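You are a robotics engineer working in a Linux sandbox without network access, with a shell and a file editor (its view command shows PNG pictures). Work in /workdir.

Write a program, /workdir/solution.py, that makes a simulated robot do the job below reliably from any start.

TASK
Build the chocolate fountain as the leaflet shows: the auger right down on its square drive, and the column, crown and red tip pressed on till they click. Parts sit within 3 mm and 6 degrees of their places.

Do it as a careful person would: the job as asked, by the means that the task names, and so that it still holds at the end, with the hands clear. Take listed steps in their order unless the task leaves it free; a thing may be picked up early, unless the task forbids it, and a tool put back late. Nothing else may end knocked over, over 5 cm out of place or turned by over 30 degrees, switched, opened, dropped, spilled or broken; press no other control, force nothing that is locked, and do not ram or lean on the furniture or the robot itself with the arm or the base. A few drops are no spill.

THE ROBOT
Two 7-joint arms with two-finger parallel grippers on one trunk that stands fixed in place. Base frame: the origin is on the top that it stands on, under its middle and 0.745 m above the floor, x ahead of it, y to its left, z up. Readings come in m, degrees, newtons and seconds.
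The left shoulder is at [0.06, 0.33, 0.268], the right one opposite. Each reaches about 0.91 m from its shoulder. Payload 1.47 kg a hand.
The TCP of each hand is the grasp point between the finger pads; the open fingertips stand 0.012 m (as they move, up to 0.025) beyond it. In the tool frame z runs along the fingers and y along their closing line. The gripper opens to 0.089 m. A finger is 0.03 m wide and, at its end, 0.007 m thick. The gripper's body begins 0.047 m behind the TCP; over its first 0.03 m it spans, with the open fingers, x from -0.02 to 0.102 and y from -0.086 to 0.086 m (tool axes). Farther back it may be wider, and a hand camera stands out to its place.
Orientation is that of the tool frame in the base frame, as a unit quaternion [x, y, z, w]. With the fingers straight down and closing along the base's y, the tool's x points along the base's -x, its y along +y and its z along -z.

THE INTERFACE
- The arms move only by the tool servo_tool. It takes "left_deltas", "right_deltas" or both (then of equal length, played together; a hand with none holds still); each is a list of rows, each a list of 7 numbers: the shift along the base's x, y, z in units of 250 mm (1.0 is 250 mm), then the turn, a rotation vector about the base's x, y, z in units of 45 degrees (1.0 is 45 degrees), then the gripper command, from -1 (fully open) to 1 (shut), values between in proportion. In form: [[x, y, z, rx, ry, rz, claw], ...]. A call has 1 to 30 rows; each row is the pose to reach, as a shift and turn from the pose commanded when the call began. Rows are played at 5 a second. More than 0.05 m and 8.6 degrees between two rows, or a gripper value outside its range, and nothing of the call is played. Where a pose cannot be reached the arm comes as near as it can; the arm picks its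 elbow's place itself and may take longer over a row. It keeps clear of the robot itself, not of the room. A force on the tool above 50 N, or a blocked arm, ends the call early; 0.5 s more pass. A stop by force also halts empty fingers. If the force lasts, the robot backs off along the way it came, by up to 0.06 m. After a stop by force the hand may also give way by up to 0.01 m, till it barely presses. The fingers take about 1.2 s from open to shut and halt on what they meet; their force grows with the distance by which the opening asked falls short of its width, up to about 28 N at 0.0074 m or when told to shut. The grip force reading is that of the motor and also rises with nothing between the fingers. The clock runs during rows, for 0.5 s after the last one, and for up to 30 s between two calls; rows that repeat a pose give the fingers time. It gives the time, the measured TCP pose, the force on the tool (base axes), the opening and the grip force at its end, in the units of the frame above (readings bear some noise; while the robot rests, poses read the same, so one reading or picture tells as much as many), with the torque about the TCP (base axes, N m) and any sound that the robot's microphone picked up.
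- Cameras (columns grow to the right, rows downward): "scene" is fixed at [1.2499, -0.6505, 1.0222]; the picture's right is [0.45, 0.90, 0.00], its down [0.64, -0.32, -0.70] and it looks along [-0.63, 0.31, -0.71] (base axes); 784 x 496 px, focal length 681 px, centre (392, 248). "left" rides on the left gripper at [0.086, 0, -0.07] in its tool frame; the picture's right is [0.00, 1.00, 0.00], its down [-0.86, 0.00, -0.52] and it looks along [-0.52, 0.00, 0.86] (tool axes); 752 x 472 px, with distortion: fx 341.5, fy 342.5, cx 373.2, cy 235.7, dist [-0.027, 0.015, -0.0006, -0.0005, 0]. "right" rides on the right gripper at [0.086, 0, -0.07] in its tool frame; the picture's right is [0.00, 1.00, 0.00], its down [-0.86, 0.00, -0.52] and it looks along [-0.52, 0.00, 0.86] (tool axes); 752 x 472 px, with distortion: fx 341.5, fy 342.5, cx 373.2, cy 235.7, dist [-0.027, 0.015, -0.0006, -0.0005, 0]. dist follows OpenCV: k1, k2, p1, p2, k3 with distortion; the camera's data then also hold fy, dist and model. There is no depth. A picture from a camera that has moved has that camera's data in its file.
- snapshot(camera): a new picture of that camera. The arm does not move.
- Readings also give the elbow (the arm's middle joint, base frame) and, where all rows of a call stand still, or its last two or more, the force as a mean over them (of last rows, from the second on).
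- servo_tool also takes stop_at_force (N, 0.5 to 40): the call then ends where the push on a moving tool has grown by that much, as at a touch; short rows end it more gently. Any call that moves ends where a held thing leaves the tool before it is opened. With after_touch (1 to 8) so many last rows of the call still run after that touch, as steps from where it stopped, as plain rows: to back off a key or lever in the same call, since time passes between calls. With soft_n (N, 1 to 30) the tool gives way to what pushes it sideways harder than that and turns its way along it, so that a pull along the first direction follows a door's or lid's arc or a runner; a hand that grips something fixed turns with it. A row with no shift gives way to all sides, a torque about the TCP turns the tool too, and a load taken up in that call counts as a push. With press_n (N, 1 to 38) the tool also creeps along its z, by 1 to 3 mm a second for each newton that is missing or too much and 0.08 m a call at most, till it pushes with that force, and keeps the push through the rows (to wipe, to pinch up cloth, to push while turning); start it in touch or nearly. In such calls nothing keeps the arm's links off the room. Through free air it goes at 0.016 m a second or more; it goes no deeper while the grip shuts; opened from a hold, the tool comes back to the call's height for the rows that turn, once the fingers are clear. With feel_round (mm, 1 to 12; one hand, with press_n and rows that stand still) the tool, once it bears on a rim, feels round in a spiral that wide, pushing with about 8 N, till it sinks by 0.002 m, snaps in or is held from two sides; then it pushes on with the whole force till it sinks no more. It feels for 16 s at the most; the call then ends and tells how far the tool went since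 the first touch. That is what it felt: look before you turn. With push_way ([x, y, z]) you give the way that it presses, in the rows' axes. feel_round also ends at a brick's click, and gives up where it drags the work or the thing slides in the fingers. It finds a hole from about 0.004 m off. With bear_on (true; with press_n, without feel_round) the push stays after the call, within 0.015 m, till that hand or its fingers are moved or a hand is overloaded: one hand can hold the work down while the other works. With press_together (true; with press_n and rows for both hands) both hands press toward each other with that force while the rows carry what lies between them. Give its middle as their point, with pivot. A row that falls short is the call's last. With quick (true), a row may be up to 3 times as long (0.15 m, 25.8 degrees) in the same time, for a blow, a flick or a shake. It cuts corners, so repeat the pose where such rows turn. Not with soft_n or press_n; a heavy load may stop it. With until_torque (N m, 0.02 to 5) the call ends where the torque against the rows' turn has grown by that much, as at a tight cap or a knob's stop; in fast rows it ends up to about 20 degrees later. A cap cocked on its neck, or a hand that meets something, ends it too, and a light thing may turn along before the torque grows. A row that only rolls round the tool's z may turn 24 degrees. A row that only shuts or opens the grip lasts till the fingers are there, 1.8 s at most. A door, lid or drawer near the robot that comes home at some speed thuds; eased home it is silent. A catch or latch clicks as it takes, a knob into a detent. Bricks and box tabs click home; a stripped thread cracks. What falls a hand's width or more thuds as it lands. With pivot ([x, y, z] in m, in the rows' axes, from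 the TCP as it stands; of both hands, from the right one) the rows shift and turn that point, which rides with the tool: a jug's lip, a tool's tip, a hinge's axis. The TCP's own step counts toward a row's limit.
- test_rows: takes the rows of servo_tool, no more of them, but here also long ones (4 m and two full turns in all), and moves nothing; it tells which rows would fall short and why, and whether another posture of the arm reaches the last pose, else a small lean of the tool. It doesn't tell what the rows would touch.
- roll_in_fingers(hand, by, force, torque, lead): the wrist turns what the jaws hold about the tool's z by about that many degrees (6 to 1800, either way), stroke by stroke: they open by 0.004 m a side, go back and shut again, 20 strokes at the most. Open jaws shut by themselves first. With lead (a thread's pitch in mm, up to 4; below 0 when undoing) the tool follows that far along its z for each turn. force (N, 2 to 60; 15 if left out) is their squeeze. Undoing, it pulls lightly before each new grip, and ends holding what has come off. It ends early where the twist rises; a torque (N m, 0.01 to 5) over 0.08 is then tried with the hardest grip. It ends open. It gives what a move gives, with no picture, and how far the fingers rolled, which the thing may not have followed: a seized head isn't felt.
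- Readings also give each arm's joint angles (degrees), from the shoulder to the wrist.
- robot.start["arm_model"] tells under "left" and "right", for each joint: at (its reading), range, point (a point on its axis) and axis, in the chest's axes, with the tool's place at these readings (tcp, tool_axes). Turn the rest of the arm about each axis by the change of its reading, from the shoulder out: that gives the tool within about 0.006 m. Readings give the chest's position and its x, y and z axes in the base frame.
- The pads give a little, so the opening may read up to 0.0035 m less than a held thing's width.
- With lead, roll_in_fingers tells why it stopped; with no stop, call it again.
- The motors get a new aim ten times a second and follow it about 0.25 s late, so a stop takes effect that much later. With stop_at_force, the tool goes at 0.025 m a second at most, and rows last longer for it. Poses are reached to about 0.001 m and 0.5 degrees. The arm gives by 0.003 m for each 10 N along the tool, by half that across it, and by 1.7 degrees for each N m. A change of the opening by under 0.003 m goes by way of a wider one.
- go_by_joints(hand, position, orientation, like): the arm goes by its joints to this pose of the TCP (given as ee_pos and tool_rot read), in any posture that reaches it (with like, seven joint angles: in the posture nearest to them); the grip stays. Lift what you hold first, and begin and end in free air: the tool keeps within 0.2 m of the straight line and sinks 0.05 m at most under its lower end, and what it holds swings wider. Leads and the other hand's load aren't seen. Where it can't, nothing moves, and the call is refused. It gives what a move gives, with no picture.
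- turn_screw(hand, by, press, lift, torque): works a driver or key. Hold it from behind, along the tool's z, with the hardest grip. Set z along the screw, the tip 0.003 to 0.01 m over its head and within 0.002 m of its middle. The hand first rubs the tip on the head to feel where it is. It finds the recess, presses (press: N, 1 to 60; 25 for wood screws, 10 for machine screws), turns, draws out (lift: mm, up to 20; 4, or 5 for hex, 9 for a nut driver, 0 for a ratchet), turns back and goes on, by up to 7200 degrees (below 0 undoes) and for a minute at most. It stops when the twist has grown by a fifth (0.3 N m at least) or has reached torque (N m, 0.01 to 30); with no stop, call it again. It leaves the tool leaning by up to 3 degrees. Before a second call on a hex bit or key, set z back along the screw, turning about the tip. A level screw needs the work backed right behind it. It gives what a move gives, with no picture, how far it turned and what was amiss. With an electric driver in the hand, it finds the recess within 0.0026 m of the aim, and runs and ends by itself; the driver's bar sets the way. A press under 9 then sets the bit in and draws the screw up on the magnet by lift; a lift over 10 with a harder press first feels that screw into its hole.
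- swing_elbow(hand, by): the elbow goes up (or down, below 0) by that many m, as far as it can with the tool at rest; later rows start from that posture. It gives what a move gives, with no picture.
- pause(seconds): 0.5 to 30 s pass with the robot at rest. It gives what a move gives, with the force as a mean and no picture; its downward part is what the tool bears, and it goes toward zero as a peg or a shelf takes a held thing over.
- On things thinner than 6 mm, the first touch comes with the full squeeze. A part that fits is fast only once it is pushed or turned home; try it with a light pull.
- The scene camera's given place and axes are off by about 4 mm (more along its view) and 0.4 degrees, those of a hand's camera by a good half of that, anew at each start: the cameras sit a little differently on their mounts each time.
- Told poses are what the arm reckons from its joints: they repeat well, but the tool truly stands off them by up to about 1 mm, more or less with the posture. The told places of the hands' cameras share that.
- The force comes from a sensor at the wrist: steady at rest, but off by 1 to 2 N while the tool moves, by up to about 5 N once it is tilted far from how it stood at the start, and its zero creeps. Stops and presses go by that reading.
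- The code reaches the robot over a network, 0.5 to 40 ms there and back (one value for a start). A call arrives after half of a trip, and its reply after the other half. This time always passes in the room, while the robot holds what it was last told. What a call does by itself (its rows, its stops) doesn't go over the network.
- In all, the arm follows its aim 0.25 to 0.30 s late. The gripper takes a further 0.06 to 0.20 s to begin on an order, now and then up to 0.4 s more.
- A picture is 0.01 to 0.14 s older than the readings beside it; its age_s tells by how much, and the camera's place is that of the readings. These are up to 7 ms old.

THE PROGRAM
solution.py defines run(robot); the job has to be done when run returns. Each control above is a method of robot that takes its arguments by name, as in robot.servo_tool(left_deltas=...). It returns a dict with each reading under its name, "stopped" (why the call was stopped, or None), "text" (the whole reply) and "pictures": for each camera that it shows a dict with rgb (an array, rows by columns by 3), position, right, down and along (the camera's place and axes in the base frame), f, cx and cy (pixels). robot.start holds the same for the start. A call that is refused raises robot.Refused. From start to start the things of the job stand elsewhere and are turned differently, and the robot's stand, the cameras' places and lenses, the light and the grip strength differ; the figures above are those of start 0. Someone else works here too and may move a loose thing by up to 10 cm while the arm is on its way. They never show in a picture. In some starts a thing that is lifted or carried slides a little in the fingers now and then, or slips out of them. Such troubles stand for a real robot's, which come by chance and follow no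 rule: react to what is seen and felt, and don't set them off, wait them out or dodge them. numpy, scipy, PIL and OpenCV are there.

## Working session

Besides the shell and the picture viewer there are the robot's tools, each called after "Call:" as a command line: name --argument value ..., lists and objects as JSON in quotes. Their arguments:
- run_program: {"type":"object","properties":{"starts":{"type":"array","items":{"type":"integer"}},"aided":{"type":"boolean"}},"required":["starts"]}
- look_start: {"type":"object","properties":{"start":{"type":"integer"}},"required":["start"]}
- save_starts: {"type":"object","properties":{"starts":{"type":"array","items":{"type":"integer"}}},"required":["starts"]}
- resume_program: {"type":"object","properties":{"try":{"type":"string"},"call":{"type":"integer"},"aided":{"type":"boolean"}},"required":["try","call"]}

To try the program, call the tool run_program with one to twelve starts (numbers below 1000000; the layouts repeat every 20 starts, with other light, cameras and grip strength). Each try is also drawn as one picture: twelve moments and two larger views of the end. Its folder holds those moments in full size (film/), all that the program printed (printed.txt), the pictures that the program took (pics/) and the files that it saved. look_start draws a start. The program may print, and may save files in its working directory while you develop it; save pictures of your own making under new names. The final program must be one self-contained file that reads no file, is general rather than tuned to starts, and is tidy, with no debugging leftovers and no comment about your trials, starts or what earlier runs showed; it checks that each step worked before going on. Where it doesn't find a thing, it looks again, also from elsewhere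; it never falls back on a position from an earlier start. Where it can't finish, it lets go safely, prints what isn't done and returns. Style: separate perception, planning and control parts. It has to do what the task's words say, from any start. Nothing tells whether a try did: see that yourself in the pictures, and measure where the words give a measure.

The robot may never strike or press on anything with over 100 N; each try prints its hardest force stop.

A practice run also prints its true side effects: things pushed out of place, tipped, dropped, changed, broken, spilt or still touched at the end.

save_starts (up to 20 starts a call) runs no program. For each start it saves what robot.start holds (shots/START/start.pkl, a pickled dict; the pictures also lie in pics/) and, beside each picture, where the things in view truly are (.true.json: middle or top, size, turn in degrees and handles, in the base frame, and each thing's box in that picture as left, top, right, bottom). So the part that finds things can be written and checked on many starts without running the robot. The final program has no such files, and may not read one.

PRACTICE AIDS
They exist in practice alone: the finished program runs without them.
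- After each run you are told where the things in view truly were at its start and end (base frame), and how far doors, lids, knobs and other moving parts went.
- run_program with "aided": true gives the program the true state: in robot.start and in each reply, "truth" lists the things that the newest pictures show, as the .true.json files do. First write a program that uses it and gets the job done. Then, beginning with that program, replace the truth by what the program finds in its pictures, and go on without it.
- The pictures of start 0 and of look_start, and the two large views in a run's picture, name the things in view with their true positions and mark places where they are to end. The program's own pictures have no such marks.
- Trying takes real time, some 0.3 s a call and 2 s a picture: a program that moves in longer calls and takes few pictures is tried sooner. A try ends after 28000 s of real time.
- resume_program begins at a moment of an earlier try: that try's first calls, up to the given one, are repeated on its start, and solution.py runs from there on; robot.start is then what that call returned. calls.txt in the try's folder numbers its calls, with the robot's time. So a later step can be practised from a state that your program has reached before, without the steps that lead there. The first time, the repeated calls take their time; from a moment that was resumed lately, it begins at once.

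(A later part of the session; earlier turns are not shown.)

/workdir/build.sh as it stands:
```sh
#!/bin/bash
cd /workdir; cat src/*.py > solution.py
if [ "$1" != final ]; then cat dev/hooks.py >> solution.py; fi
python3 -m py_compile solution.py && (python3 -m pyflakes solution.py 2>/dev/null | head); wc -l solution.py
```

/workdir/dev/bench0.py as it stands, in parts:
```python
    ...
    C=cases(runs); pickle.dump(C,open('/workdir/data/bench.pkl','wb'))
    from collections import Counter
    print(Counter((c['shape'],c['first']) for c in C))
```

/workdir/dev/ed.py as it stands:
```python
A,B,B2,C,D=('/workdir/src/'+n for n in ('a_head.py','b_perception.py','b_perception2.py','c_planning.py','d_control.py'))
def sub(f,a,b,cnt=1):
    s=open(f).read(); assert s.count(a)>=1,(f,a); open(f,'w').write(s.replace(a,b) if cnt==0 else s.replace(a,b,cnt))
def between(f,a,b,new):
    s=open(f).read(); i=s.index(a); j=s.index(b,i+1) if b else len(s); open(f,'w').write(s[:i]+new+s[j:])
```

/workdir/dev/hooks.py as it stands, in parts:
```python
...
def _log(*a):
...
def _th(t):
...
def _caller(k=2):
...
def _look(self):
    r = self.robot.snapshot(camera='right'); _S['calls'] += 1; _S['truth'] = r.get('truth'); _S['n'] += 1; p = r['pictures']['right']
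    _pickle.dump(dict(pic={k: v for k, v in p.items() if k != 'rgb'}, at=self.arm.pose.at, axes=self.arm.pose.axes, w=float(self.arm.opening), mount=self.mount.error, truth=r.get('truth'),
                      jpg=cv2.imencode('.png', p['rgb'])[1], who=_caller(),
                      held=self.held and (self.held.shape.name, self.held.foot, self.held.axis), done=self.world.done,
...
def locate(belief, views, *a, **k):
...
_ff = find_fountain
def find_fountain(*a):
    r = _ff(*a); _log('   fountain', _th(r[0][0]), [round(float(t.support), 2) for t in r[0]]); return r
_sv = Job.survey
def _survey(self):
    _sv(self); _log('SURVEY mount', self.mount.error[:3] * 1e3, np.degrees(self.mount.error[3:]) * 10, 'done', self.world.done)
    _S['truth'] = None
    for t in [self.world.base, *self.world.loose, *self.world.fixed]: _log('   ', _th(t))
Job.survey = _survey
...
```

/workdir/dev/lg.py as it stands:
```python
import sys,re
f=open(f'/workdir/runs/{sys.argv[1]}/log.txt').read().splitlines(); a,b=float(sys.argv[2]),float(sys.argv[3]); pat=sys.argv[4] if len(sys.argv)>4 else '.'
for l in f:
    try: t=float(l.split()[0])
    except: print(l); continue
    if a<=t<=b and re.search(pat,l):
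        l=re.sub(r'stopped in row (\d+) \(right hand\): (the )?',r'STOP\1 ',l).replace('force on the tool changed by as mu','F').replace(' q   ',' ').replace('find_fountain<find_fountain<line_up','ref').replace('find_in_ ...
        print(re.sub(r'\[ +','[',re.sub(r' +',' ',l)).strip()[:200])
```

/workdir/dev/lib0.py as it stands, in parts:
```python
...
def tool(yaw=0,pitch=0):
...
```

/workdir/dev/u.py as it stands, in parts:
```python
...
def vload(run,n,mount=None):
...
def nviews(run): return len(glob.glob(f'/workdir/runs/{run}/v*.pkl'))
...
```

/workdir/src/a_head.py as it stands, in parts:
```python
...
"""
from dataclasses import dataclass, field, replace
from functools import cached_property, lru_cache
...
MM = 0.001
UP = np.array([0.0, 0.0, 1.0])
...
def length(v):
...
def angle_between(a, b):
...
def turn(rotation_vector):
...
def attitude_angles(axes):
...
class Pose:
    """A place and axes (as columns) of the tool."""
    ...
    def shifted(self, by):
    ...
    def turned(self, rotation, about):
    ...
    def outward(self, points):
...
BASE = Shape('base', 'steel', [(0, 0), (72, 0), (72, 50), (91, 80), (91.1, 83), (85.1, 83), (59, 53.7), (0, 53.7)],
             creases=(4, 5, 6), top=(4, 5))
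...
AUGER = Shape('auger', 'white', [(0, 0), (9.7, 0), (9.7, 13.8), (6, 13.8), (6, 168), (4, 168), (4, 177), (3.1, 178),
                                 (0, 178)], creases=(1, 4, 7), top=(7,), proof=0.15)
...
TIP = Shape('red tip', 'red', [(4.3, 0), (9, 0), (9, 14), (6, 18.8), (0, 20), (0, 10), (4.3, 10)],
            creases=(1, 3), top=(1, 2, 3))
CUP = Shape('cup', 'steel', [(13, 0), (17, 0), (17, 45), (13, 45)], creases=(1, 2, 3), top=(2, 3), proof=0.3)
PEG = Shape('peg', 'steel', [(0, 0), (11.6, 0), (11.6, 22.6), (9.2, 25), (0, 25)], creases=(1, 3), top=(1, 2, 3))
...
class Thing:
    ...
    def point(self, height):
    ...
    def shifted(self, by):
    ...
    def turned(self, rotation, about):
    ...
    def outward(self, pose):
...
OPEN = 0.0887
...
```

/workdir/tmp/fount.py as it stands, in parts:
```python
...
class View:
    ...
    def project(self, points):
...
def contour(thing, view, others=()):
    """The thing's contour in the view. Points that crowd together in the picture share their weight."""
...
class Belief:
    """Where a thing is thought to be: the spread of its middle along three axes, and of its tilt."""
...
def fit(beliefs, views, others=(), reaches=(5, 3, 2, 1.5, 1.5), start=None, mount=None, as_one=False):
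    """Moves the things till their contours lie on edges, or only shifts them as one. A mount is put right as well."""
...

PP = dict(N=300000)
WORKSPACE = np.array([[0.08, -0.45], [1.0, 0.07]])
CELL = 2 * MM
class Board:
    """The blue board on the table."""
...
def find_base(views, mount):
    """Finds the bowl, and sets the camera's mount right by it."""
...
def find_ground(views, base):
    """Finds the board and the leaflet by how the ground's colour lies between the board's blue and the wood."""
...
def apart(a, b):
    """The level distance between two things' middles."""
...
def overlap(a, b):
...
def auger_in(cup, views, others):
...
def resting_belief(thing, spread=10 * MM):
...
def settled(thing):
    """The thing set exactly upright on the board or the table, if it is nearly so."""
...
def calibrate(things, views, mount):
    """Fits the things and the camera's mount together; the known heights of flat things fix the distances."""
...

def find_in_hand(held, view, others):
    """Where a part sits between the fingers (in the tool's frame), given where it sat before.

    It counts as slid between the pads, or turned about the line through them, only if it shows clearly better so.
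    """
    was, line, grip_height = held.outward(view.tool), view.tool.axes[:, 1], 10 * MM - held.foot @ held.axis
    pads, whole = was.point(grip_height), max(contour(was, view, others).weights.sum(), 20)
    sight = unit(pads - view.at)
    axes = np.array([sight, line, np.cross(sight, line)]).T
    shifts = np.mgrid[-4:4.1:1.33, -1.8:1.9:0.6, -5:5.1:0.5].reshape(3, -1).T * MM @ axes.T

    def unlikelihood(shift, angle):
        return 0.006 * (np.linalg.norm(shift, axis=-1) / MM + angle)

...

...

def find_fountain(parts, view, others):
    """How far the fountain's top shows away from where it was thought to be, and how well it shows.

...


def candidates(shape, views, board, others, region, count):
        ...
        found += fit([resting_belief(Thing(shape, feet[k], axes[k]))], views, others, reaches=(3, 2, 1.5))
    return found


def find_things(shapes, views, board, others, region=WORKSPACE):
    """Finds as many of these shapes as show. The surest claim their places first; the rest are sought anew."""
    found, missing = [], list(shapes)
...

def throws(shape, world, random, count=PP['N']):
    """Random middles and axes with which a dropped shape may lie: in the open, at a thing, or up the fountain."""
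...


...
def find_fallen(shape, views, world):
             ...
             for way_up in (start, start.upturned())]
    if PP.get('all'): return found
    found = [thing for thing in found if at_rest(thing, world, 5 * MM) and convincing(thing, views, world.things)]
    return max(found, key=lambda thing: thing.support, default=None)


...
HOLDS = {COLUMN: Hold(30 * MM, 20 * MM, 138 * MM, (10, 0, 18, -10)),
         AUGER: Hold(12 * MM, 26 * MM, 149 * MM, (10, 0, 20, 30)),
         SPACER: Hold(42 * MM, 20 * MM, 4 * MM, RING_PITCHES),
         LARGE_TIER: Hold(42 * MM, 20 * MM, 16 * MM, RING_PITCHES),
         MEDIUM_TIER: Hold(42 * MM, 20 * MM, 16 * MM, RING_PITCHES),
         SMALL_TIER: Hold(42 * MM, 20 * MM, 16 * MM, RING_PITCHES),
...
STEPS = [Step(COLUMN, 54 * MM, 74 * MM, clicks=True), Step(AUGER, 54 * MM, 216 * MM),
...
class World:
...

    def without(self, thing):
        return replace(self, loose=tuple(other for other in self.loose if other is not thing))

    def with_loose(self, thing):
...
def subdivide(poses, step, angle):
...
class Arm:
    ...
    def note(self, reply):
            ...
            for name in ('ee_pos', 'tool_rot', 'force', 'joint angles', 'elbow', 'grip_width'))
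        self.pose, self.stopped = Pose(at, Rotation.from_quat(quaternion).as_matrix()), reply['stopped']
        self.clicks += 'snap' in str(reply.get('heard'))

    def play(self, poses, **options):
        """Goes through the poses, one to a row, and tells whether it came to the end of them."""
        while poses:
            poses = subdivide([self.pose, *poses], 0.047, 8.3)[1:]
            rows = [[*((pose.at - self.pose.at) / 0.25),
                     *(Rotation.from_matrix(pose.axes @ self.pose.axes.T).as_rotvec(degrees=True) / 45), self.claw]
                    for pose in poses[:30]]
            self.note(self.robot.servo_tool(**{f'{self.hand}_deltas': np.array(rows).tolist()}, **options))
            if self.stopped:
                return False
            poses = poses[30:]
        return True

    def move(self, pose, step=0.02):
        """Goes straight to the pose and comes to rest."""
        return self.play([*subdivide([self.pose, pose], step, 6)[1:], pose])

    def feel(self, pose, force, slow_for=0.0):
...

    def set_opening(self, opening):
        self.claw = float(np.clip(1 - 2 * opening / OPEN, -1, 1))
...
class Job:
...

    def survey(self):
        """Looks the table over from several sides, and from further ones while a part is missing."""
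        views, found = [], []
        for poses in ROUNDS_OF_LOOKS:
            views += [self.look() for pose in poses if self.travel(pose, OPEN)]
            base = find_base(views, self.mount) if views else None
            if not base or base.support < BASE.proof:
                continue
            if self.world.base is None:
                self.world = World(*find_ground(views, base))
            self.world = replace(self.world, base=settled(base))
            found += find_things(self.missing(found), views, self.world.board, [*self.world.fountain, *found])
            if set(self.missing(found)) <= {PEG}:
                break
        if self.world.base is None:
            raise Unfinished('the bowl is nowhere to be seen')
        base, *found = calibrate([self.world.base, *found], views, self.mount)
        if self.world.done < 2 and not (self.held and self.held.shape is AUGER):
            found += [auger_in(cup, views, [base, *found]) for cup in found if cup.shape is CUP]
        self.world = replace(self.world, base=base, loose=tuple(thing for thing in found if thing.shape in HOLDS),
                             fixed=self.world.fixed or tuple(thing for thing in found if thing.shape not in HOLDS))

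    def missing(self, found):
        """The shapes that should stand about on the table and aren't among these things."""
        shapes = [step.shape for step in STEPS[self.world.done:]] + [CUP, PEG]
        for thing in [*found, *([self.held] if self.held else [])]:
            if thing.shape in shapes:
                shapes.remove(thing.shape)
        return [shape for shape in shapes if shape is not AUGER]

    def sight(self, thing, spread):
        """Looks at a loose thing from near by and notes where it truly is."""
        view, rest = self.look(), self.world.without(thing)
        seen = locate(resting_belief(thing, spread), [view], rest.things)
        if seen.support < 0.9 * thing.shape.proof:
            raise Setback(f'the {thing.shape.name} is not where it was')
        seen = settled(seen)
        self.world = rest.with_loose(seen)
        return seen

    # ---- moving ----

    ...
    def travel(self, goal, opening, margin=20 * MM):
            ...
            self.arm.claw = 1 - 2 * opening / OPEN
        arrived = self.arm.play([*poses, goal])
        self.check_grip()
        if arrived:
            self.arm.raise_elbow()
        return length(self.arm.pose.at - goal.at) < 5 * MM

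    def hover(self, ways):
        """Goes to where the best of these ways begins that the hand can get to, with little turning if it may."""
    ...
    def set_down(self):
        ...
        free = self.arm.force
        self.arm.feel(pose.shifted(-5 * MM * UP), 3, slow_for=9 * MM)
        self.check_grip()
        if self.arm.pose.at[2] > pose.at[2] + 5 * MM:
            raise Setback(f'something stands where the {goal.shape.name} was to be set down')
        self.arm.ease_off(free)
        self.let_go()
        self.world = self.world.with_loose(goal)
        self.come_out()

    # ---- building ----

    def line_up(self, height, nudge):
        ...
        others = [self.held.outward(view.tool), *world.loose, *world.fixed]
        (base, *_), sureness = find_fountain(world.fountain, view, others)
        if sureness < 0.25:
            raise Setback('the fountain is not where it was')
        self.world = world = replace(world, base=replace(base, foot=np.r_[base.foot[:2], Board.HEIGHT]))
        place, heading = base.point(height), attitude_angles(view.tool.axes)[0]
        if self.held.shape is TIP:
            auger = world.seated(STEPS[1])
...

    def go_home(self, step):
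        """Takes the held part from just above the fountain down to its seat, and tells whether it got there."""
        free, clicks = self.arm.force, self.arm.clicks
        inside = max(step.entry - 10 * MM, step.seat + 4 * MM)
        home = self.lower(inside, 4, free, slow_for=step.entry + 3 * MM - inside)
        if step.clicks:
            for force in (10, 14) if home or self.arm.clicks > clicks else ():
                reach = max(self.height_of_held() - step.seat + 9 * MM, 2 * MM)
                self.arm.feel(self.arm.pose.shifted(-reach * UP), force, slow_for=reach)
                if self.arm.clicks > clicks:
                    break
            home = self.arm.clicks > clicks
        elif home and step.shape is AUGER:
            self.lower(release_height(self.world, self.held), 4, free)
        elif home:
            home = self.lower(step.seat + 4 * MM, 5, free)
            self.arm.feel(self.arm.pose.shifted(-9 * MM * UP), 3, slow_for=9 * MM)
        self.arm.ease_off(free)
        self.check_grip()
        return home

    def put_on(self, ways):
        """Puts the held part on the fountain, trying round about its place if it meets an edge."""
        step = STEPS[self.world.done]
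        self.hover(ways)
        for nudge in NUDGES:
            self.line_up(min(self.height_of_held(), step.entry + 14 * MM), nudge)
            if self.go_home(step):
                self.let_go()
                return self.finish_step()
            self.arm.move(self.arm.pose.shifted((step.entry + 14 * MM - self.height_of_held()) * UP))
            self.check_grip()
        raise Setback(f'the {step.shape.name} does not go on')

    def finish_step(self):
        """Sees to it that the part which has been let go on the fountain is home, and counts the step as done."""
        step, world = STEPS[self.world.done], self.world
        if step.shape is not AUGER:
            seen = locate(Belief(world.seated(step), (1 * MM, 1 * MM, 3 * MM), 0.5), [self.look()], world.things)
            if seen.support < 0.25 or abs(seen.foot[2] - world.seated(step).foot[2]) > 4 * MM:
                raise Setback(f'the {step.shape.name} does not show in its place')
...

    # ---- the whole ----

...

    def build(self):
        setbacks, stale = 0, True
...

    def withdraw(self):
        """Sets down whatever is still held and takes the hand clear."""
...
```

```bash
cd /workdir && python3 dev/lg.py 013_start51 425 520 | grep -v "fountain base" | head -50; python3 dev/lg.py 013_start55 690 700;  python3 dev/lg.py 013_start57 440 470
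```

```text
426.0 #231 feel<lower<go_home [487.1 -258.2 268.8] [-120.3 -9.1 -1.1] F [0.6 0. 0.5] w17.6 foot[490.9 -254.8 241.6] STOP8 Fc
427.5 #232 feel<lower<go_home [486.1 -258.2 268.7] [-120.2 -9. -1. ] F [0.8 0.2 -0.5] w17.6 foot[489.9 -254.9 241.5] STOP5 Fc
428.5 #233 move<put_on [485.9 -258.1 283.1] [-120.3 -8.6 -1.4] F [0.3 0. -0.2] w17.6 foot[489.5 -254.9 255.8]
428.5 #234 LOOK 61 line_up<put_on
428.5 #234 locate inhand<line_up<put_on red tip@[489.8 -254.3 256.4] t0.4 s0.53 err[3.8 0.8 5.4] tt8 moved [0.3 0.6 0.6] 0.6deg
428.5 #234 locate ref crown@[490.6 -255.7 218. ] t0.0 s0.76 err[1.6 -1.7 0. ] tt0 moved [-1.5 -0.3 0. ] 0.0deg
428.5 #234 locate line_up<put_on auger@[492.5 -255. 64.2] t1.3 s0.35 err[1.4 -2.2 -14.8] tt2 moved [-1.5 -0.1 0.2] 1.3deg
429.8 #235 move<line_up<put_on [486.4 -257. 284. ] [-120.3 -8.6 -1.4] F [0.2 -0.1 -0.4] w17.6 foot[490.1 -253.5 256.9]
432.1 #236 feel<lower<go_home [487.5 -256.3 268.6] [-120.3 -8.6 -1.4] F [0.4 0. 0.7] w17.6 foot[491.2 -252.8 241.5] STOP8 Fc
433.6 #237 feel<lower<go_home [487.1 -256.4 268.6] [-120.3 -8.6 -1.4] F [0.4 -0.1 0.7] w17.6 foot[490.8 -252.9 241.5] STOP5 Fc
434.5 #238 move<put_on [487. -256.4 283.1] [-120.3 -8.6 -1.7] F [0.2 -0.1 -0.5] w17.6 foot[490.6 -252.8 256. ]
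434.5 #239 LOOK 62 line_up<put_on
434.5 #239 locate inhand<line_up<put_on red tip@[490.9 -252.5 256.8] t0.9 s0.53 err[3.9 0.6 5.8] tt8 moved [0.3 0.4 0.9] 1.0deg
434.5 #239 locate ref crown@[491. -254.9 218. ] t0.0 s0.76 err[2. -1.9 0. ] tt0 moved [-0.9 0.2 0. ] 0.0deg
434.5 #239 locate line_up<put_on auger@[492.5 -254.8 64.1] t1.1 s0.30 err[1.7 -1.5 -14.9] tt1 moved [-1.3 0.3 0.1] 1.1deg
435.9 #240 move<line_up<put_on [483.7 -260.8 283.8] [-120.3 -9.8 -1.6] F [0.6 0.2 -0.2] w17.6 foot[487.5 -256.9 257. ]
437.9 #241 feel<lower<go_home [484.1 -260.7 268.6] [-120.3 -9.8 -1.8] F [0.4 0.1 0.6] w17.6 foot[487.9 -256.8 241.7] STOP8 Fc
439.4 #242 feel<lower<go_home [483.9 -261. 268.5] [-120.3 -9.8 -1.8] F [0.7 0.2 0.7] w17.6 foot[487.7 -257.1 241.6] STOP5 Fc
440.4 #243 move<put_on [483.3 -260.6 282.9] [-120.3 -9.3 -1.9] F [0.5 0.1 -0.4] w17.6 foot[486.9 -256.9 256. ]
440.4 #243 SETBACK the red tip does not go on
441.3 #244 move<come_out [483.5 -260.8 287. ] [-120.3 -9.4 -2. ] F [0.5 0.2 -0.4] w17.6 foot[487.1 -257. 260.1]
444.6 #245 travel<hover<set_down [412.3 -204.6 261.6] [-71.5 -3.4 1.9] F [1.5 -2. 2.9] w17.6 q [1, -21, 13, 132, 9, 67, -97] foot[414.5 -201.5 234.5] STOP11 force on the tool passed its limit
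446.6 #246 travel<hover<set_down [389.3 -183.1 256.2] [-46. -0.4 2.4] F [1.6 -1.4 4.2] w17.6 q [8, -24, 12, 136, 7, 66, -116] foot[391.1 -180.2 229. ] STOP8 force on the tool passed its limit
448.4 #247 travel<hover<set_down [377.3 -173.2 253.4] [-27.7 0.8 0.9] F [1.5 -1.1 3.3] w17.6 q [13, -25, 11, 136, 5, 66, -130] foot[378.3 -170.8 226.1] STOP7 force on the tool passed its limit
450.2 #248 travel<hover<set_down [386. -152.5 249.9] [-38.5 1. 0.3] F [0.4 -1.1 4.9] w17.6 q [12, -21, 14, 133, 5, 65, -117] foot[387.3 -150.6 222.6] STOP7 force on the tool passed its limit
452.0 #249 travel<hover<set_down [389. -140.8 247.4] [-50.8 1. 1.5] F [0.3 -0.6 5.2] w17.6 q [11, -20, 17, 133, 5, 64, -104] foot[391.1 -138.9 220.2] STOP7 force on the tool passed its limit
453.8 #250 travel<hover<set_down [391.4 -137. 247.5] [-38.1 1.2 0.7] F [0.3 -1.2 4.7] w17.6 q [13, -18, 15, 132, 4, 65, -115] foot[392.9 -135. 220.2] STOP7 force on the tool passed its limit
455.4 #251 travel<hover<set_down [377.6 -149.9 247.4] [-41.4 0.8 1.2] F [1.2 0.3 4.9] w17.6 q [14, -22, 14, 135, 5, 65, -113] foot[379.2 -147.7 220.1] STOP6 force on the tool passed its limit
456.9 #252 travel<hover<set_down [370.5 -156.4 247. ] [-34.5 1.4 1.4] F [1.4 0.5 5.2] w17.6 q [15, -25, 12, 137, 5, 64, -120] foot[372.1 -154.1 219.8] STOP6 force on the tool passed its limit
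458.7 #253 travel<hover<set_down [368.8 -162.2 247.2] [-23.7 1.6 0.1] F [-0.1 -0.8 6.5] w17.6 q [17, -25, 9, 137, 3, 65, -130] foot[369.8 -160.2 219.9] STOP7 force on the tool passed its limit
460.5 #254 travel<hover<set_down [381. -148.7 248.4] [-35.5 1.3 -0.1] F [0.1 -1.1 6.2] w17.6 q [16, -21, 12, 134, 3, 65, -118] foot[382.2 -147. 221.1] STOP7 force on the tool passed its limit
462.2 #255 travel<hover<set_down [388.7 -141.2 248.2] [-49. 1. 2.1] F [0.2 -0.7 6.4] w17.6 q [14, -20, 13, 134, 4, 63, -105] foot[391. -139. 221.] STOP7 force on the tool passed its limit
464.0 #256 travel<hover<set_down [390.5 -138.8 248.7] [-38. 1.2 1. ] F [1. -0.8 5.9] w17.6 q [16, -19, 12, 132, 3, 64, -115] foot[392.1 -136.7 221.4] STOP7 force on the tool passed its limit
464.0 #256 SETBACK the hand finds no way there
466.2 #257 travel<hover<set_down [405.3 -120.8 244.3] [-33.1 0.8 0.8] F [-0.3 -1. 5.3] w17.6 q [18, -14, 12, 129, 3, 63, -118] foot[406.5 -118.5 217. ] STOP6 force on the tool passed its limit HEARD p
467.8 #258 travel<hover<set_down [411.2 -110.9 242.1] [-39.4 0.8 1.3] F [0. -0.3 5.2] w17.6 q [17, -12, 13, 127, 3, 62, -111] foot[412.7 -108.6 214.8] STOP6 force on the tool passed its limit HEARD sn
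469.6 #259 travel<hover<set_down [415.6 -106. 241. ] [-50.4 0.4 2.2] F [-0.5 0. 5.4] w17.6 q [17, -11, 14, 127, 3, 61, -100] foot[417.8 -103.6 213.8] STOP7 force on the tool passed its limit
471.4 #260 travel<hover<set_down [403.4 -119.7 243.2] [-37.7 0.7 2.4] F [0.4 0. 4.5] w17.6 q [18, -15, 11, 130, 3, 62, -114] foot[405.2 -116.9 216. ] STOP7 force on the tool passed its limit
473.0 #261 travel<hover<set_down [399.2 -125.5 244.2] [-40.9 0.8 3.2] F [0.3 0.6 5.9] w17.6 q [18, -17, 11, 132, 4, 61, -111] foot[401.4 -122.5 217.1] STOP6 force on the tool passed its limit
474.8 #262 travel<hover<set_down [395.1 -131.3 246.1] [-52.1 0.8 1.7] F [0.1 -0.6 6.4] w17.6 q [16, -17, 12, 132, 3, 63, -100] foot[397.3 -129.3 218.9] STOP7 force on the tool passed its limit
476.6 #263 travel<hover<set_down [408. -116.6 241.3] [-38.4 0.6 1.9] F [-0.3 -0.5 5.8] w17.6 q [19, -13, 11, 129, 3, 62, -112] foot[409.6 -114. 214.1] STOP7 force on the tool passed its limit
478.2 #264 travel<hover<set_down [412.9 -107.7 238.4] [-41.6 0.5 1.8] F [-0.8 -0.3 5.6] w17.6 q [19, -12, 12, 128, 3, 61, -108] foot[414.6 -105.2 211.2] STOP6 force on the tool passed its limit
480.0 #265 travel<hover<set_down [416.8 -103.5 237.4] [-51.3 -0.1 2.9] F [-0.4 -0.6 4.2] w17.6 q [18, -11, 12, 128, 3, 60, -99] foot[419.1 -100.8 210.2] STOP7 force on the tool passed its limit
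481.8 #266 travel<hover<set_down [404.3 -119.3 240.6] [-38.3 0.9 3.1] F [0.3 -0.5 5.7] w17.6 q [19, -15, 10, 131, 3, 60, -113] foot[406.4 -116.3 213.4] STOP7 force on the tool passed its limit
483.4 #267 travel<hover<set_down [400.3 -126.1 241.5] [-41.4 0.9 3.2] F [1.3 0.1 5.4] w17.6 q [19, -17, 10, 132, 3, 61, -110] foot[402.6 -123.2 214.4] STOP6 force on the tool passed its limit
485.1 #268 travel<hover<set_down [395. -132.6 243.5] [-52. 0.7 1.7] F [0.5 -0.4 7.5] w17.6 q [18, -17, 11, 132, 3, 63, -100] foot[397.2 -130.5 216.3] STOP7 force on the tool passed its limit
485.1 #268 SETBACK the hand finds no way there
487.2 #269 travel<hover<set_down [408.2 -117.1 234.2] [-38.1 0.6 1.5] F [0.6 -1.3 4. ] w17.6 q [20, -13, 10, 130, 2, 61, -112] foot[409.7 -114.6 207. ] STOP7 force on the tool passed its limit HEARD p
489.1 #270 travel<hover<set_down [415.6 -109.9 228. ] [-42. 1.1 2.2] F [1.3 -1.1 6.3] w17.6 q [20, -11, 10, 129, 2, 59, -107] foot[417.7 -107.5 200.8] STOP6 force on the tool passed its limit HEARD sn
491.1 #271 travel<hover<set_down [400.1 -102.8 167. ] [-54.3 -1.1 -1.2] F [-0.7 0.3 -1.9] w17.6 q [20, -6, 12, 134, 3, 53, -94] foot[400.7 -100.9 139.7] STOP8 force on the tool passed its limit
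690.9 #364 move<come_out<finish_step [533.2 -247.3 300.3] [-44.9 42.4 -0.3] F [0.1 -0.1 -0.6] w52.0
695.1 #365 travel<hover<take [815.4 -97.1 101.4] [-14.8 42.3 -0.1] F [0.1 0. -0.5] w62.0 q [17, 55, 4, 68, -55, 31, -103]
695.1 #365 HOVER take k 0 merit 0.97 slack 2.3
695.1 #366 LOOK 91 sight<take
695.1 #366 locate sight<take spacer@[820.8 -97. 10. ] t0.3 s0.72 err[-2.2 2. 0. ] tt0 moved [-1.1 0.9 0. ] 0.3deg
696.3 #367 move<take [813.9 -94.7 101.1] [-14.8 42. 0. ] F [-0.2 -0.4 -0.4] w62.0
699.4 #368 feel<take [814.3 -95.3 42.9] [-15.4 41.8 -0. ] F [-0.6 0. -0.4] w62.0
699.4 #369 LOOK 92 sight<take
699.4 #369 locate sight<take spacer@[820.8 -97. 10. ] t0.0 s0.00 err[-2.2 2. 0. ] tt0 moved [0. 0. 0.] 0.0deg
699.4 #369 SETBACK the spacer is not where it was
440.4 #220 move<take [836.8 -10.8 96.5] [-122.8 -47. 2.3] F [-0.1 -0.3 -0.4] w52.0
443.6 #221 feel<take [837.5 -11.6 37.6] [-122.8 -46.5 2.1] F [0. -0.1 -0.6] w52.0
443.6 #222 LOOK 51 sight<take
443.6 #222 locate sight<take spacer@[845.6 -0.4 -0.4] t0.1 s0.41 err[0.6 -1.4 -0.4] tt0 moved [0. -0.1 -0.4] 0.1deg
445.1 #223 set_opening<take [837.6 -11.8 38.1] [-122.9 -46.6 2. ] F [-0.1 -0.3 0.2] w40.0
446.4 #224 move<come_out<take [837.5 -11.6 97.1] [-122.9 -46.6 2. ] F [0.3 -0.3 -0.7] w39.6 foot[846.1 -0.6 59. ]
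450.1 #225 travel<hover<set_down [717.7 -93.5 87.7] [150.1 -46.7 -0.1] F [-0.4 0.3 0.1] w39.6 q [-100, -83, 104, 90, 55, 34, 38] foot[729.9 -100.4 49.6]
452.6 #226 raise_elbow<travel<hover [718.3 -92.7 87.9] [150.1 -46.3 -0.1] F [-0.4 -0.1 -0.4] w39.6 q [-142, -43, 167, 89, -58, 36, 105] foot[730.3 -99.5 49.7]
452.6 #226 HOVER set_down k 0 merit 3.66 slack 21.0
452.6 #227 LOOK 52 set_down
452.6 #227 locate inhand<set_down spacer@[731.5 -101.2 48.3] t3.3 s0.76 err[-0.1 -0. -1.7] tt0 moved [1.6 -1.4 -1.4] 3.2deg
454.1 #228 move<set_down [720.1 -94.6 82.5] [147.8 -34.5 -3.4] F [-0.7 0.1 -0.1] w39.6 foot[728.2 -99.2 55. ]
456.1 #229 feel<set_down [719.7 -94.8 54.6] [147.8 -33.9 -3.4] F [-0.5 -0.1 0. ] w39.2 foot[727.6 -99.2 27. ] STOP6 Fc
456.1 #229 SETBACK something stands where the spacer was to be set down
457.2 #230 move<come_out [719.8 -94.6 88.4] [147.8 -34. -3.4] F [-0.6 -0.2 -0.6] w39.2 foot[727.7 -99. 60.9]
458.9 #231 travel<hover<set_down [721.9 -91.7 83.1] [133.2 -34.3 -3.4] F [-0.1 0.4 -0.2] w39.2 q [-132, -51, 151, 79, -15, 42, 87] foot[728.5 -98.1 55.6]
458.9 #231 HOVER set_down k 0 merit 3.56 slack 5.5
458.9 #232 LOOK 53 set_down
458.9 #232 locate inhand<set_down spacer@[728. -96.2 43.4] t18.0 s0.77 err[0. -0.1 1. ] tt9 moved [-0.1 1.5 -12.4] 4.2deg
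460.0 #233 move<set_down [720.6 -92.4 82.2] [133.2 -34.3 -3.3] F [-0.2 0. -0.3] w39.2 foot[727.4 -98.9 56.1]
462.1 #234 feel<set_down [722.6 -92.2 56.3] [132.7 -34.2 -4.2] F [-0.1 -0.9 3.4] w0.0 foot[729.7 -98.4 30.2] STOP6 Fc
463.8 #235 set_opening<check_grip<set_down [722.1 -91.9 55.7] [133. -34.1 -3.9] F [-0.2 0.1 0. ] w52.0
463.8 #235 SETBACK the spacer is not in the fingers
465.0 #236 move<come_out [721.9 -91.5 81.2] [132.9 -34.1 -4. ] F [-0.2 0.1 0. ] w52.0
469.0 #237 travel<survey [569.4 -129.5 313.6] [179.9 -12.3 0.1] F [-0.2 0.1 -0.5] w88.8 q [-126, -4, 148, 101, -2, 63, 23]
469.0 #238 LOOK 54 survey
```

```bash
cd /workdir && cat > tmp/c1.py <<'E'
import sys; sys.path.insert(0,'/workdir/dev')
from u import *
out=[]
for run,ns in (('013_start45',(9,10)),('013_start1000',range(nviews('013_start1000')-9,nviews('013_start1000')+1)),('011_start48',range(16,26))):
  for n in ns:
    try: v,d=vload(run,n)
    except Exception as e: print(run,n,e); continue
    t=[t for t in d['truth'] if t['name']=='fountain column']
    if not t: continue
    t=t[0]; c=np.array(t['centre']); print(run,n,c,t['tilt'],t.get('yaw'),length(v.at-c))
    if length(v.at-c)<0.36:
        p=v.project(c); h=int(0.1/length(v.at-c)*342); im=(255*(v.rgb[...,::-1]/255)**0.8).astype(np.uint8); f=480/(2*h)
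        out.append(cv2.warpAffine(im,np.array([[f,0,-(p[0]-h)*f],[0,f,-(p[1]-h)*f]]),(480,480),flags=cv2.INTER_CUBIC)[::-1,::-1])
out=out[:6]; out+=[0*out[0]]*(6-len(out))
cv2.imwrite('tmp/c1.png',np.vstack([np.hstack(out[:3]),np.hstack(out[3:6])]))
E
python3 tmp/c1.py
```

```text
013_start45 9 [ 0.35 -0.26  0.09] 0 -73.0 0.22358641659420478
013_start45 10 [ 0.35 -0.26  0.09] 0 -73.0 0.17162546372578308
013_start1000 23 [ 0.67 -0.77 -0.73] 90 -111.0 1.2957290970049655
013_start1000 24 [ 0.67 -0.77 -0.73] 90 -111.0 1.1660848118120875
013_start1000 25 [ 0.67 -0.77 -0.73] 90 -111.0 1.1261396816936418
013_start1000 26 [ 0.67 -0.77 -0.73] 90 -111.0 1.2706930197604422
013_start1000 27 [ 0.67 -0.77 -0.73] 90 -111.0 1.340391700152993
013_start1000 28 [ 0.67 -0.77 -0.73] 90 -111.0 1.3086625092312214
013_start1000 29 [ 0.67 -0.77 -0.73] 90 -111.0 1.281770025415053
013_start1000 30 [ 0.67 -0.77 -0.73] 90 -111.0 1.2585738312665347
013_start1000 31 [ 0.67 -0.77 -0.73] 90 -111.0 1.2080803110521692
013_start1000 32 [ 0.67 -0.77 -0.73] 90 -111.0 1.2154690640280092
011_start48 16 [ 0.63 -0.2   0.03] 90 -138.0 0.3840453505555523
011_start48 17 [ 0.63 -0.2   0.03] 90 -138.0 0.42244832616017564
011_start48 18 [ 0.63 -0.2   0.03] 90 -138.0 0.4047839602327721
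011_start48 19 [ 0.63 -0.2   0.03] 90 -138.0 0.5525410725608465
011_start48 20 [ 0.63 -0.2   0.03] 90 -138.0 0.4719313160249494
011_start48 21 [ 0.63 -0.2   0.03] 90 -138.0 0.4595906505200646
011_start48 22 [ 0.63 -0.2   0.03] 90 -138.0 0.4027612597445322
011_start48 23 [ 0.63 -0.2   0.03] 90 -138.0 0.34533436145564383
011_start48 24 [ 0.63 -0.2   0.03] 90 -138.0 0.36999486498556533
011_start48 25 [ 0.63 -0.2   0.03] 90 -138.0 0.4377025653246622
```

View /workdir/tmp/c1.png

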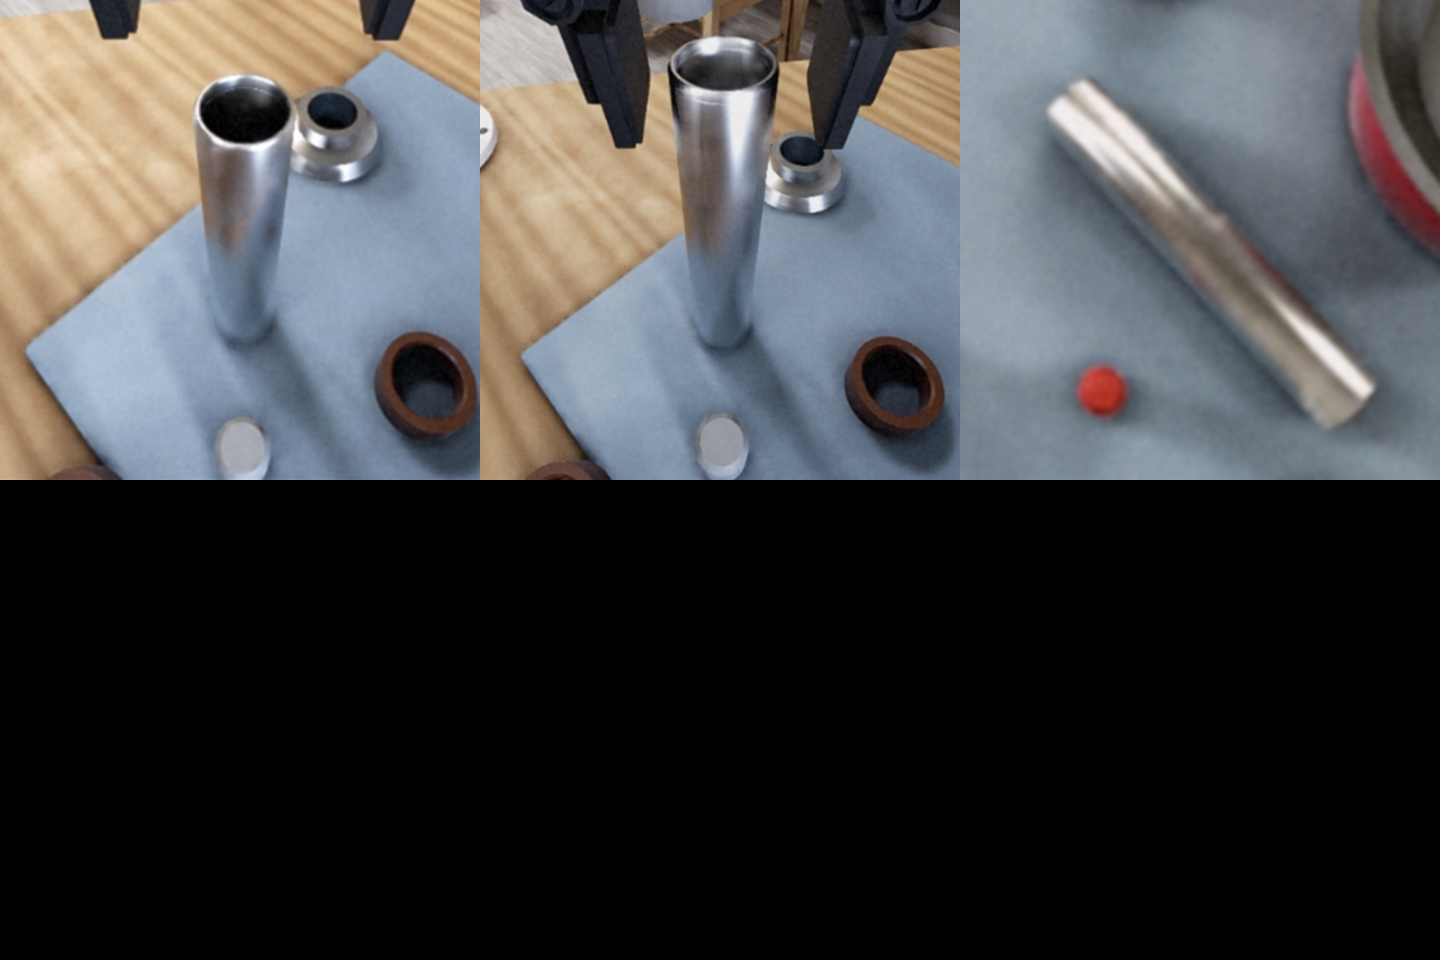

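View /workdir/start0/pics/000_scene.png

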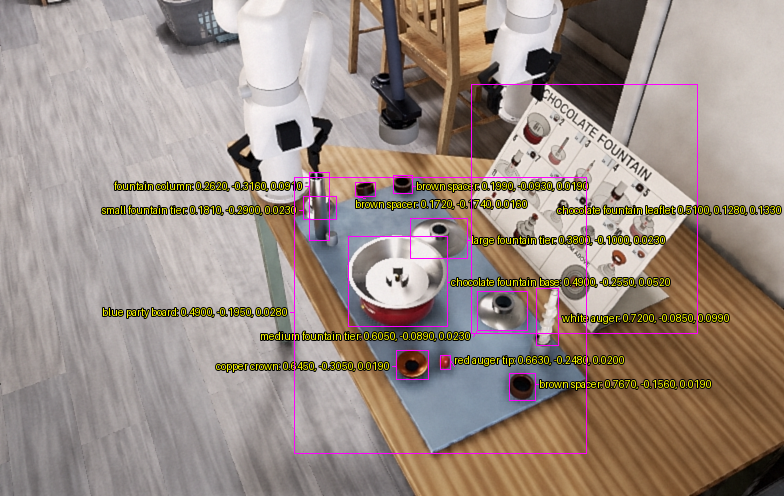

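```bash
cd /workdir && cat > tmp/e1.py <<'E'
import sys; sys.path.insert(0,'/workdir/dev')
from ed import *
# ---------------- perception
sub(B2,"PP = dict(N=300000)\n","")
sub(B2,"count=PP['N']","count=300000")
sub(B2,"    if PP.get('all'): return found\n","")
sub(B2,"def find_in_hand(held, view, others):","def find_near_in_hand(held, view, others):")
sub(B2,"""def find_fountain(parts, view, others):""",'''def find_in_hand(held, view, others):
    """Where a part sits between the fingers. If it shows poorly where it was, it is sought further round about."""
    seen = find_near_in_hand(held, view, others)
    if seen.support > held.shape.proof + 0.08:
        return seen
    pads = held.point(10 * MM - held.foot @ held.axis)
    starts = [held.shifted(9 * MM * np.array(way)) for way in ((1, 0, 0), (-1, 0, 0), (0, 0, 1), (0, 0, -1))]
    starts += [held.turned(turn([0, np.radians(angle), 0]), pads) for angle in (-25, 25)]
    further = max((find_near_in_hand(start, view, others) for start in starts), key=lambda thing: thing.support)
    return further if further.support > seen.support + 0.12 else seen


def find_fountain(parts, view, others):''')
sub(B2,"    return found\n\n\n\n@lru","    return found\n\n\n@lru")
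open(B2,'a').write('''

SURE = 0.55


def is_sure(thing):
    return thing.support > min(SURE, thing.shape.proof + 0.15)


def find_parts(shapes, views, world, others_too):
    """Finds as many of these shapes as show: those that stand as they should and, if asked, those that have fallen."""
    standing = find_things([shape for shape in shapes if shape is not AUGER], views, world.board, world.things)
    if AUGER in shapes:
        around = [*world.things, *standing]
        augers = [auger_in(cup, views, [thing for thing in around if thing is not cup]) for cup in around if cup.shape is CUP]
        standing += [auger for auger in augers if auger.support > AUGER.proof]
    found = [thing for thing in standing if is_sure(thing) or thing.shape not in others_too or thing.shape is AUGER]
    for shape in sorted(still_missing(shapes, found), key=lambda shape: -shape.radius * shape.height):
        offers = [replace(thing, support=thing.support + 0.04) for thing in standing
                  if thing.shape is shape and not any(overlap(thing, other) for other in found)]
        if shape in others_too:
            offers.append(find_fallen(shape, views, replace(world, loose=tuple(found))))
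        found += sorted(filter(None, offers), key=lambda thing: -thing.support)[:1]
    return found


def still_missing(shapes, things):
    shapes = list(shapes)
    for thing in things:
        if thing.shape in shapes:
            shapes.remove(thing.shape)
    return shapes


def find_on_fountain(seated, views, others):
    """The part as it shows at or just above its seat, if it does."""
    seen = locate(Belief(seated, (1 * MM, 1 * MM, 3 * MM), 0.5), views, others)
    return seen if apart(seen, seated) < 4 * MM and -4 * MM < seen.foot[2] - seated.foot[2] < 11 * MM else None
''')
# ---------------- control
between(D,"    def play(self, poses, **options):","    def move(self","""    def play(self, poses, **options):
        \"\"\"Goes through the poses, one to a row, and tells whether it came to the end of them.\"\"\"
        while poses:
            poses = subdivide([self.pose, *poses], 0.047, 8.3)[1:]
            rows = [[*((pose.at - self.pose.at) / 0.25),
                     *(Rotation.from_matrix(pose.axes @ self.pose.axes.T).as_rotvec(degrees=True) / 45), self.claw]
                    for pose in poses[:30]]
            reply = self.robot.servo_tool(**{f'{self.hand}_deltas': np.array(rows).tolist()}, **options)
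            self.note(reply)
            if reply['stopped']:
                if 'left the tool' in reply['stopped']:
                    self.note(self.robot.pause(seconds=1))
                return False
            poses = poses[30:]
        return True

""")
sub(D,"        self.pose, self.stopped = Pose(at, Rotation.from_quat(quaternion).as_matrix()), reply['stopped']\n","        self.pose = Pose(at, Rotation.from_quat(quaternion).as_matrix())\n")
sub(D,"    def set_opening(self, opening):",'''    def press(self, depth):
        """Presses down on what is home within this depth, harder if there is no click. Tells whether there was one."""
        clicks, deepest = self.clicks, self.pose.shifted(-(max(depth, 0) + 9 * MM) * UP)
        for force in (10, 14):
            self.feel(deepest, force, slow_for=1.0)
            if self.clicks > clicks:
                break
        return self.clicks > clicks

    def back_off(self, poses):
        """Goes back a little along a way on which it was stopped."""
        reached = np.argmin([length(pose.at - self.pose.at) + 0.1 * length(pose.axes - self.pose.axes) for pose in poses])
        self.play(poses[:reached][::-1][:2])

    def set_opening(self, opening):''')
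between(D,"    def survey(self):","    # ---- moving ----",'''    def survey(self):
        """Looks the table over from several sides, and from further ones while a part is missing or in doubt."""
        views, found, in_place = [], [], False
        for poses in ROUNDS_OF_LOOKS:
            views += [self.look() for pose in poses if self.travel(pose, OPEN)]
            base = find_base(views, self.mount) if views else None
            if not base or base.support < BASE.proof:
                continue
            world = replace(self.world if self.world.base else World(*find_ground(views, base)), base=settled(base))
            found, in_place = take_stock(replace(world, loose=()), self.held, views, poses is ROUNDS_OF_LOOKS[-1])
            self.world = world
            if not still_missing(world.loose_shapes(self.held, in_place), filter(is_sure, found)):
                break
        if self.world.base is None:
            raise Unfinished('the bowl is nowhere to be seen')
        if found:
            standing = [thing for thing in found if thing.shape is not AUGER and thing.tilt < 34]
            base, *fitted = calibrate([self.world.base, *standing], views, self.mount)
            rest = [fit([resting_belief(thing)], views, [base, *fitted], (3, 2, 1.5))[0] for thing in found if thing not in standing]
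            self.world, found = replace(self.world, base=base), [*fitted, *rest]
        self.world = replace(self.world, loose=tuple(thing for thing in found if thing.shape in HOLDS),
                             fixed=self.world.fixed + tuple(thing for thing in found if thing.shape not in HOLDS))
        if in_place:
            self.secure(clicked=False)

    def sight(self, thing, spread):
        """Looks at a loose thing from near by and notes where it truly is, unless other things hide it."""
        view, rest = self.look(), self.world.without(thing)
        if contour(thing, view, rest.things).weights.sum() < 10:
            return thing
        seen = locate(resting_belief(thing, spread), [view], rest.things)
        if seen.support < 0.9 * thing.shape.proof:
            raise Setback(f'the {thing.shape.name} is not where it was')
        seen = settled(seen)
        self.world = rest.with_loose(seen)
        return seen

''')
sub(D,"""        arrived = self.arm.play([*poses, goal])
        self.check_grip()
        if arrived:
            self.arm.raise_elbow()
""","""        arrived = self.arm.play([*poses, goal])
        self.check_grip()
        if not arrived:
            self.arm.back_off(poses)
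            raise Setback('the arm was stopped on its way')
        self.arm.raise_elbow()
""")
between(D,"        self.arm.feel(pose.shifted(-5 * MM * UP), 3, slow_for=9 * MM)","    # ---- building",'''        self.arm.feel(pose.shifted(-5 * MM * UP), 3, slow_for=9 * MM)
        self.check_grip()
        early = self.arm.pose.at[2] > pose.at[2] + 5 * MM
        self.arm.ease_off(free)
        self.let_go()
        self.world = self.world.with_loose(goal)
        self.come_out()
        if early:
            raise Setback(f'the {goal.shape.name} came to rest sooner than it should')

''')
sub(D,"""        (base, *_), sureness = find_fountain(world.fountain, view, others)
        if sureness < 0.25:
            raise Setback('the fountain is not where it was')
        self.world = world = replace(world, base=replace(base, foot=np.r_[base.foot[:2], Board.HEIGHT]))
        place, heading = base.point(height), attitude_angles(view.tool.axes)[0]
""","""        shift, sureness = find_fountain(world.fountain, view, others)
        if sureness < 0.25:
            raise Setback('the fountain is not where it was')
        self.world = world = replace(world, base=world.base.shifted(shift * [1, 1, 0]))
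        place, heading = world.base.point(height), attitude_angles(view.tool.axes)[0]
""")
between(D,"    def go_home(self, step):","    # ---- the whole",'''    def go_home(self, step):
        """Takes the held part from just above the fountain toward its seat. Tells whether it is on and whether it clicked."""
        free, clicks = self.arm.force, self.arm.clicks
        inside = max(step.entry - 10 * MM, step.seat + 4 * MM)
        on = self.lower(inside, 4, free, slow_for=step.entry + 3 * MM - inside)
        if step.shape is TIP or (on and step.clicks):
            on = self.arm.press(self.height_of_held() - step.seat) or self.height_of_held() < step.entry - 2.5 * MM
        elif on and step.shape is AUGER:
            self.lower(release_height(self.world, self.held), 4, free)
        elif on:
            if not self.lower(step.seat + 4 * MM, 5, free):
                self.arm.set_opening(HOLDS[step.shape].width - 2 * MM)
                self.lower(step.seat + 4 * MM, 9, free)
            self.arm.feel(self.arm.pose.shifted(-9 * MM * UP), 3, slow_for=9 * MM)
        self.arm.ease_off(free)
        self.check_grip()
        return on, self.arm.clicks > clicks and self.height_of_held() < step.seat + 2.5 * MM

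    def put_on(self, ways):
        """Puts the held part on the fountain, trying round about its place if it meets an edge.

        A part that has caught on is never pulled off, since that would drag the fountain or lift the auger.
        """
        step = STEPS[self.world.done]
        above = step.entry + (4 if step.shape is TIP else 14) * MM
        self.hover(ways)
        for nudge in NUDGES * (0.7 if step.shape is TIP else 1):
            self.line_up(min(self.height_of_held(), step.entry + 14 * MM), nudge)
            on, clicked = self.go_home(step)
            if on or not self.arm.feel(self.arm.pose.shifted((above - self.height_of_held()) * UP), 6):
                break
        else:
            if step.shape is not TIP:
                raise Setback(f'the {step.shape.name} does not go on')
            self.lower(step.seat, 3, self.arm.force)
        self.check_grip()
        short = self.height_of_held() - step.seat
        self.let_go()
        if step.shape is not AUGER:
            if short > 4 * MM and not step.clicks:
                self.arm.feel(self.arm.pose.shifted(-short * UP), 5)
            seen = find_on_fountain(self.world.seated(step), [self.look()], self.world.things)
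            if not seen or seen.support < 0.25:
                raise Setback(f'the {step.shape.name} does not show in its place')
        self.come_out()
        self.secure(clicked)

    def secure(self, clicked):
        """Counts the step whose part is now on the fountain as done, once that part is right home."""
        step = STEPS[self.world.done]
        self.world = replace(self.world, done=self.world.done + 1)
        try:
            if step.clicks and not clicked:
                self.press_from_above(step)
            if step.shape in (AUGER, TIP):
                self.seat_auger(step)
        except Setback:
            self.world = replace(self.world, done=self.world.done - 1)
            raise

    def feel_top(self, step):
        """Sets the fingertips on the top of this step's part and tells how much too high it is."""
        opening = 0 if step.shape in (AUGER, TIP) else 2 * step.shape.radius - 12 * MM
        way = self.hover(touches(self.world, opening, step.seat + step.shape.height))
        self.arm.set_opening(opening)
        if self.arm.feel(way.pose.shifted(-6 * MM * UP), 3, slow_for=20 * MM):
            raise Setback(f'the {step.shape.name} is not on the fountain')
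        return self.arm.pose.at[2] - way.pose.at[2]

    def press_from_above(self, step):
        high = self.feel_top(step)
        home = self.arm.press(high) or high < 2 * MM
        self.come_out()
        if not home and step.shape is not TIP:
            raise Setback(f'the {step.shape.name} does not click')

    def seat_auger(self, step):
        """Feels whether the auger is down on its drive; if not, turns it by its stub or tip till it drops."""
        for twist in (70, -70, 70, None):
            high, at_top, opening = self.feel_top(step), self.arm.pose, HOLDS[step.shape].width + 12 * MM
            self.come_out()
            if high < 3 * MM:
                return
            if twist is None:
                raise Unfinished('the auger does not drop onto its drive')
            self.arm.set_opening(opening)
            self.arm.feel(at_top.shifted(-(8 if step.shape is AUGER else 12) * MM * UP), 5)
            self.arm.set_opening(0)
            twist *= np.sign(self.arm.joints[6]) or 1
            self.arm.play([self.arm.pose.turned(turn(np.radians(angle) * UP), self.arm.pose.at)
                           for angle in np.linspace(0, twist, 20)], press_n=4)
            self.arm.set_opening(opening)
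            self.arm.move(self.arm.pose.shifted(0.04 * UP))

''')
between(D,"    def build(self):","    def withdraw(self):",'''    def start_afresh(self):
        """Frees the hand, if it can, and looks the table over."""
        self.come_out()
        if self.held:
            with suppress(Setback):
                self.set_down()
            self.come_out()
        self.survey()

    def build(self):
        setbacks, fresh = Counter(), False
        for _ in range(150):
            try:
                if not fresh:
                    self.start_afresh()
                if self.world.done < len(STEPS):
                    self.act()
                if self.world.done == len(STEPS):
                    return
                fresh = True
            except Setback as setback:
                print(f'Looking again: {setback}.')
                setbacks[self.world.done] += 1
                if setbacks[self.world.done] > 4:
                    raise Unfinished(setback)
                fresh = False
        raise Unfinished('it takes too many moves')

''')
sub(A,"from dataclasses import","from collections import Counter\nfrom contextlib import suppress\nfrom dataclasses import")
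sub(C,"    def without(self, thing):",'''    def loose_shapes(self, held, in_place):
        """The parts that should lie about, bar a held one and the next one if that is in its place already."""
        return still_missing([step.shape for step in STEPS[self.done + in_place:]], filter(None, [held]))

    def without(self, thing):''')
open(B2,'a').write('''

def take_stock(world, held, views, last_try):
    """What lies about on the table, and whether the next part is on the fountain already."""
    shapes = world.loose_shapes(held, False) + still_missing([CUP, PEG], world.fixed)
    seated = world.seated(STEPS[world.done])
    there = None if held else find_on_fountain(seated, views, world.things)
    in_place = bool(there) and there.support > (0.3 if seated.shape is AUGER else 0.45)
    if in_place:
        shapes.remove(seated.shape)
        world = replace(world, done=world.done + 1)
    return find_parts(shapes, views, world, HOLDS), in_place
''')
H='/workdir/dev/hooks.py'
sub(H,"""    r = _ff(*a); _log('   fountain', _th(r[0][0]), [round(float(t.support), 2) for t in r[0]]); return r
""","""    r = _ff(*a); _log('   fountain', _th(a[0][0].shifted(r[0])), 's%.2f' % r[1]); return r
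_fh = find_in_hand
def find_in_hand(held, view, others):
    r = _fh(held, view, others); a, b = held.outward(view.tool), r.outward(view.tool)
    _log('   inhand', _th(b), 'moved', (b.middle - a.middle) * 1e3, '%.1fdeg' % angle_between(a.axis, b.axis)); return r
_fl = find_fallen
def find_fallen(shape, views, world):
    r = _fl(shape, views, world); _log('   fallen', shape.name, _th(r)); return r
_fo = find_on_fountain
def find_on_fountain(seated, views, others):
    r = _fo(seated, views, others)
    if len(views) > 1: _log('   on fountain', _th(r))
    return r
""")
sub(H,"    _S['truth'] = None\n","    _S['truth'] = list(_S.pop('all', {}).values())\n")
sub(H,"_S['n'] += 1; p =","_S['n'] += 1\n    if 'survey' in _caller(): _S.setdefault('all', {}).update({(x['name'], *np.round(x['centre'], 2)): x for x in r.get('truth') or []}); _S['truth'] = list(_S['all'].values())\n    p =")
E
python3 tmp/e1.py && ./build.sh
```

```text
1981 solution.py
```

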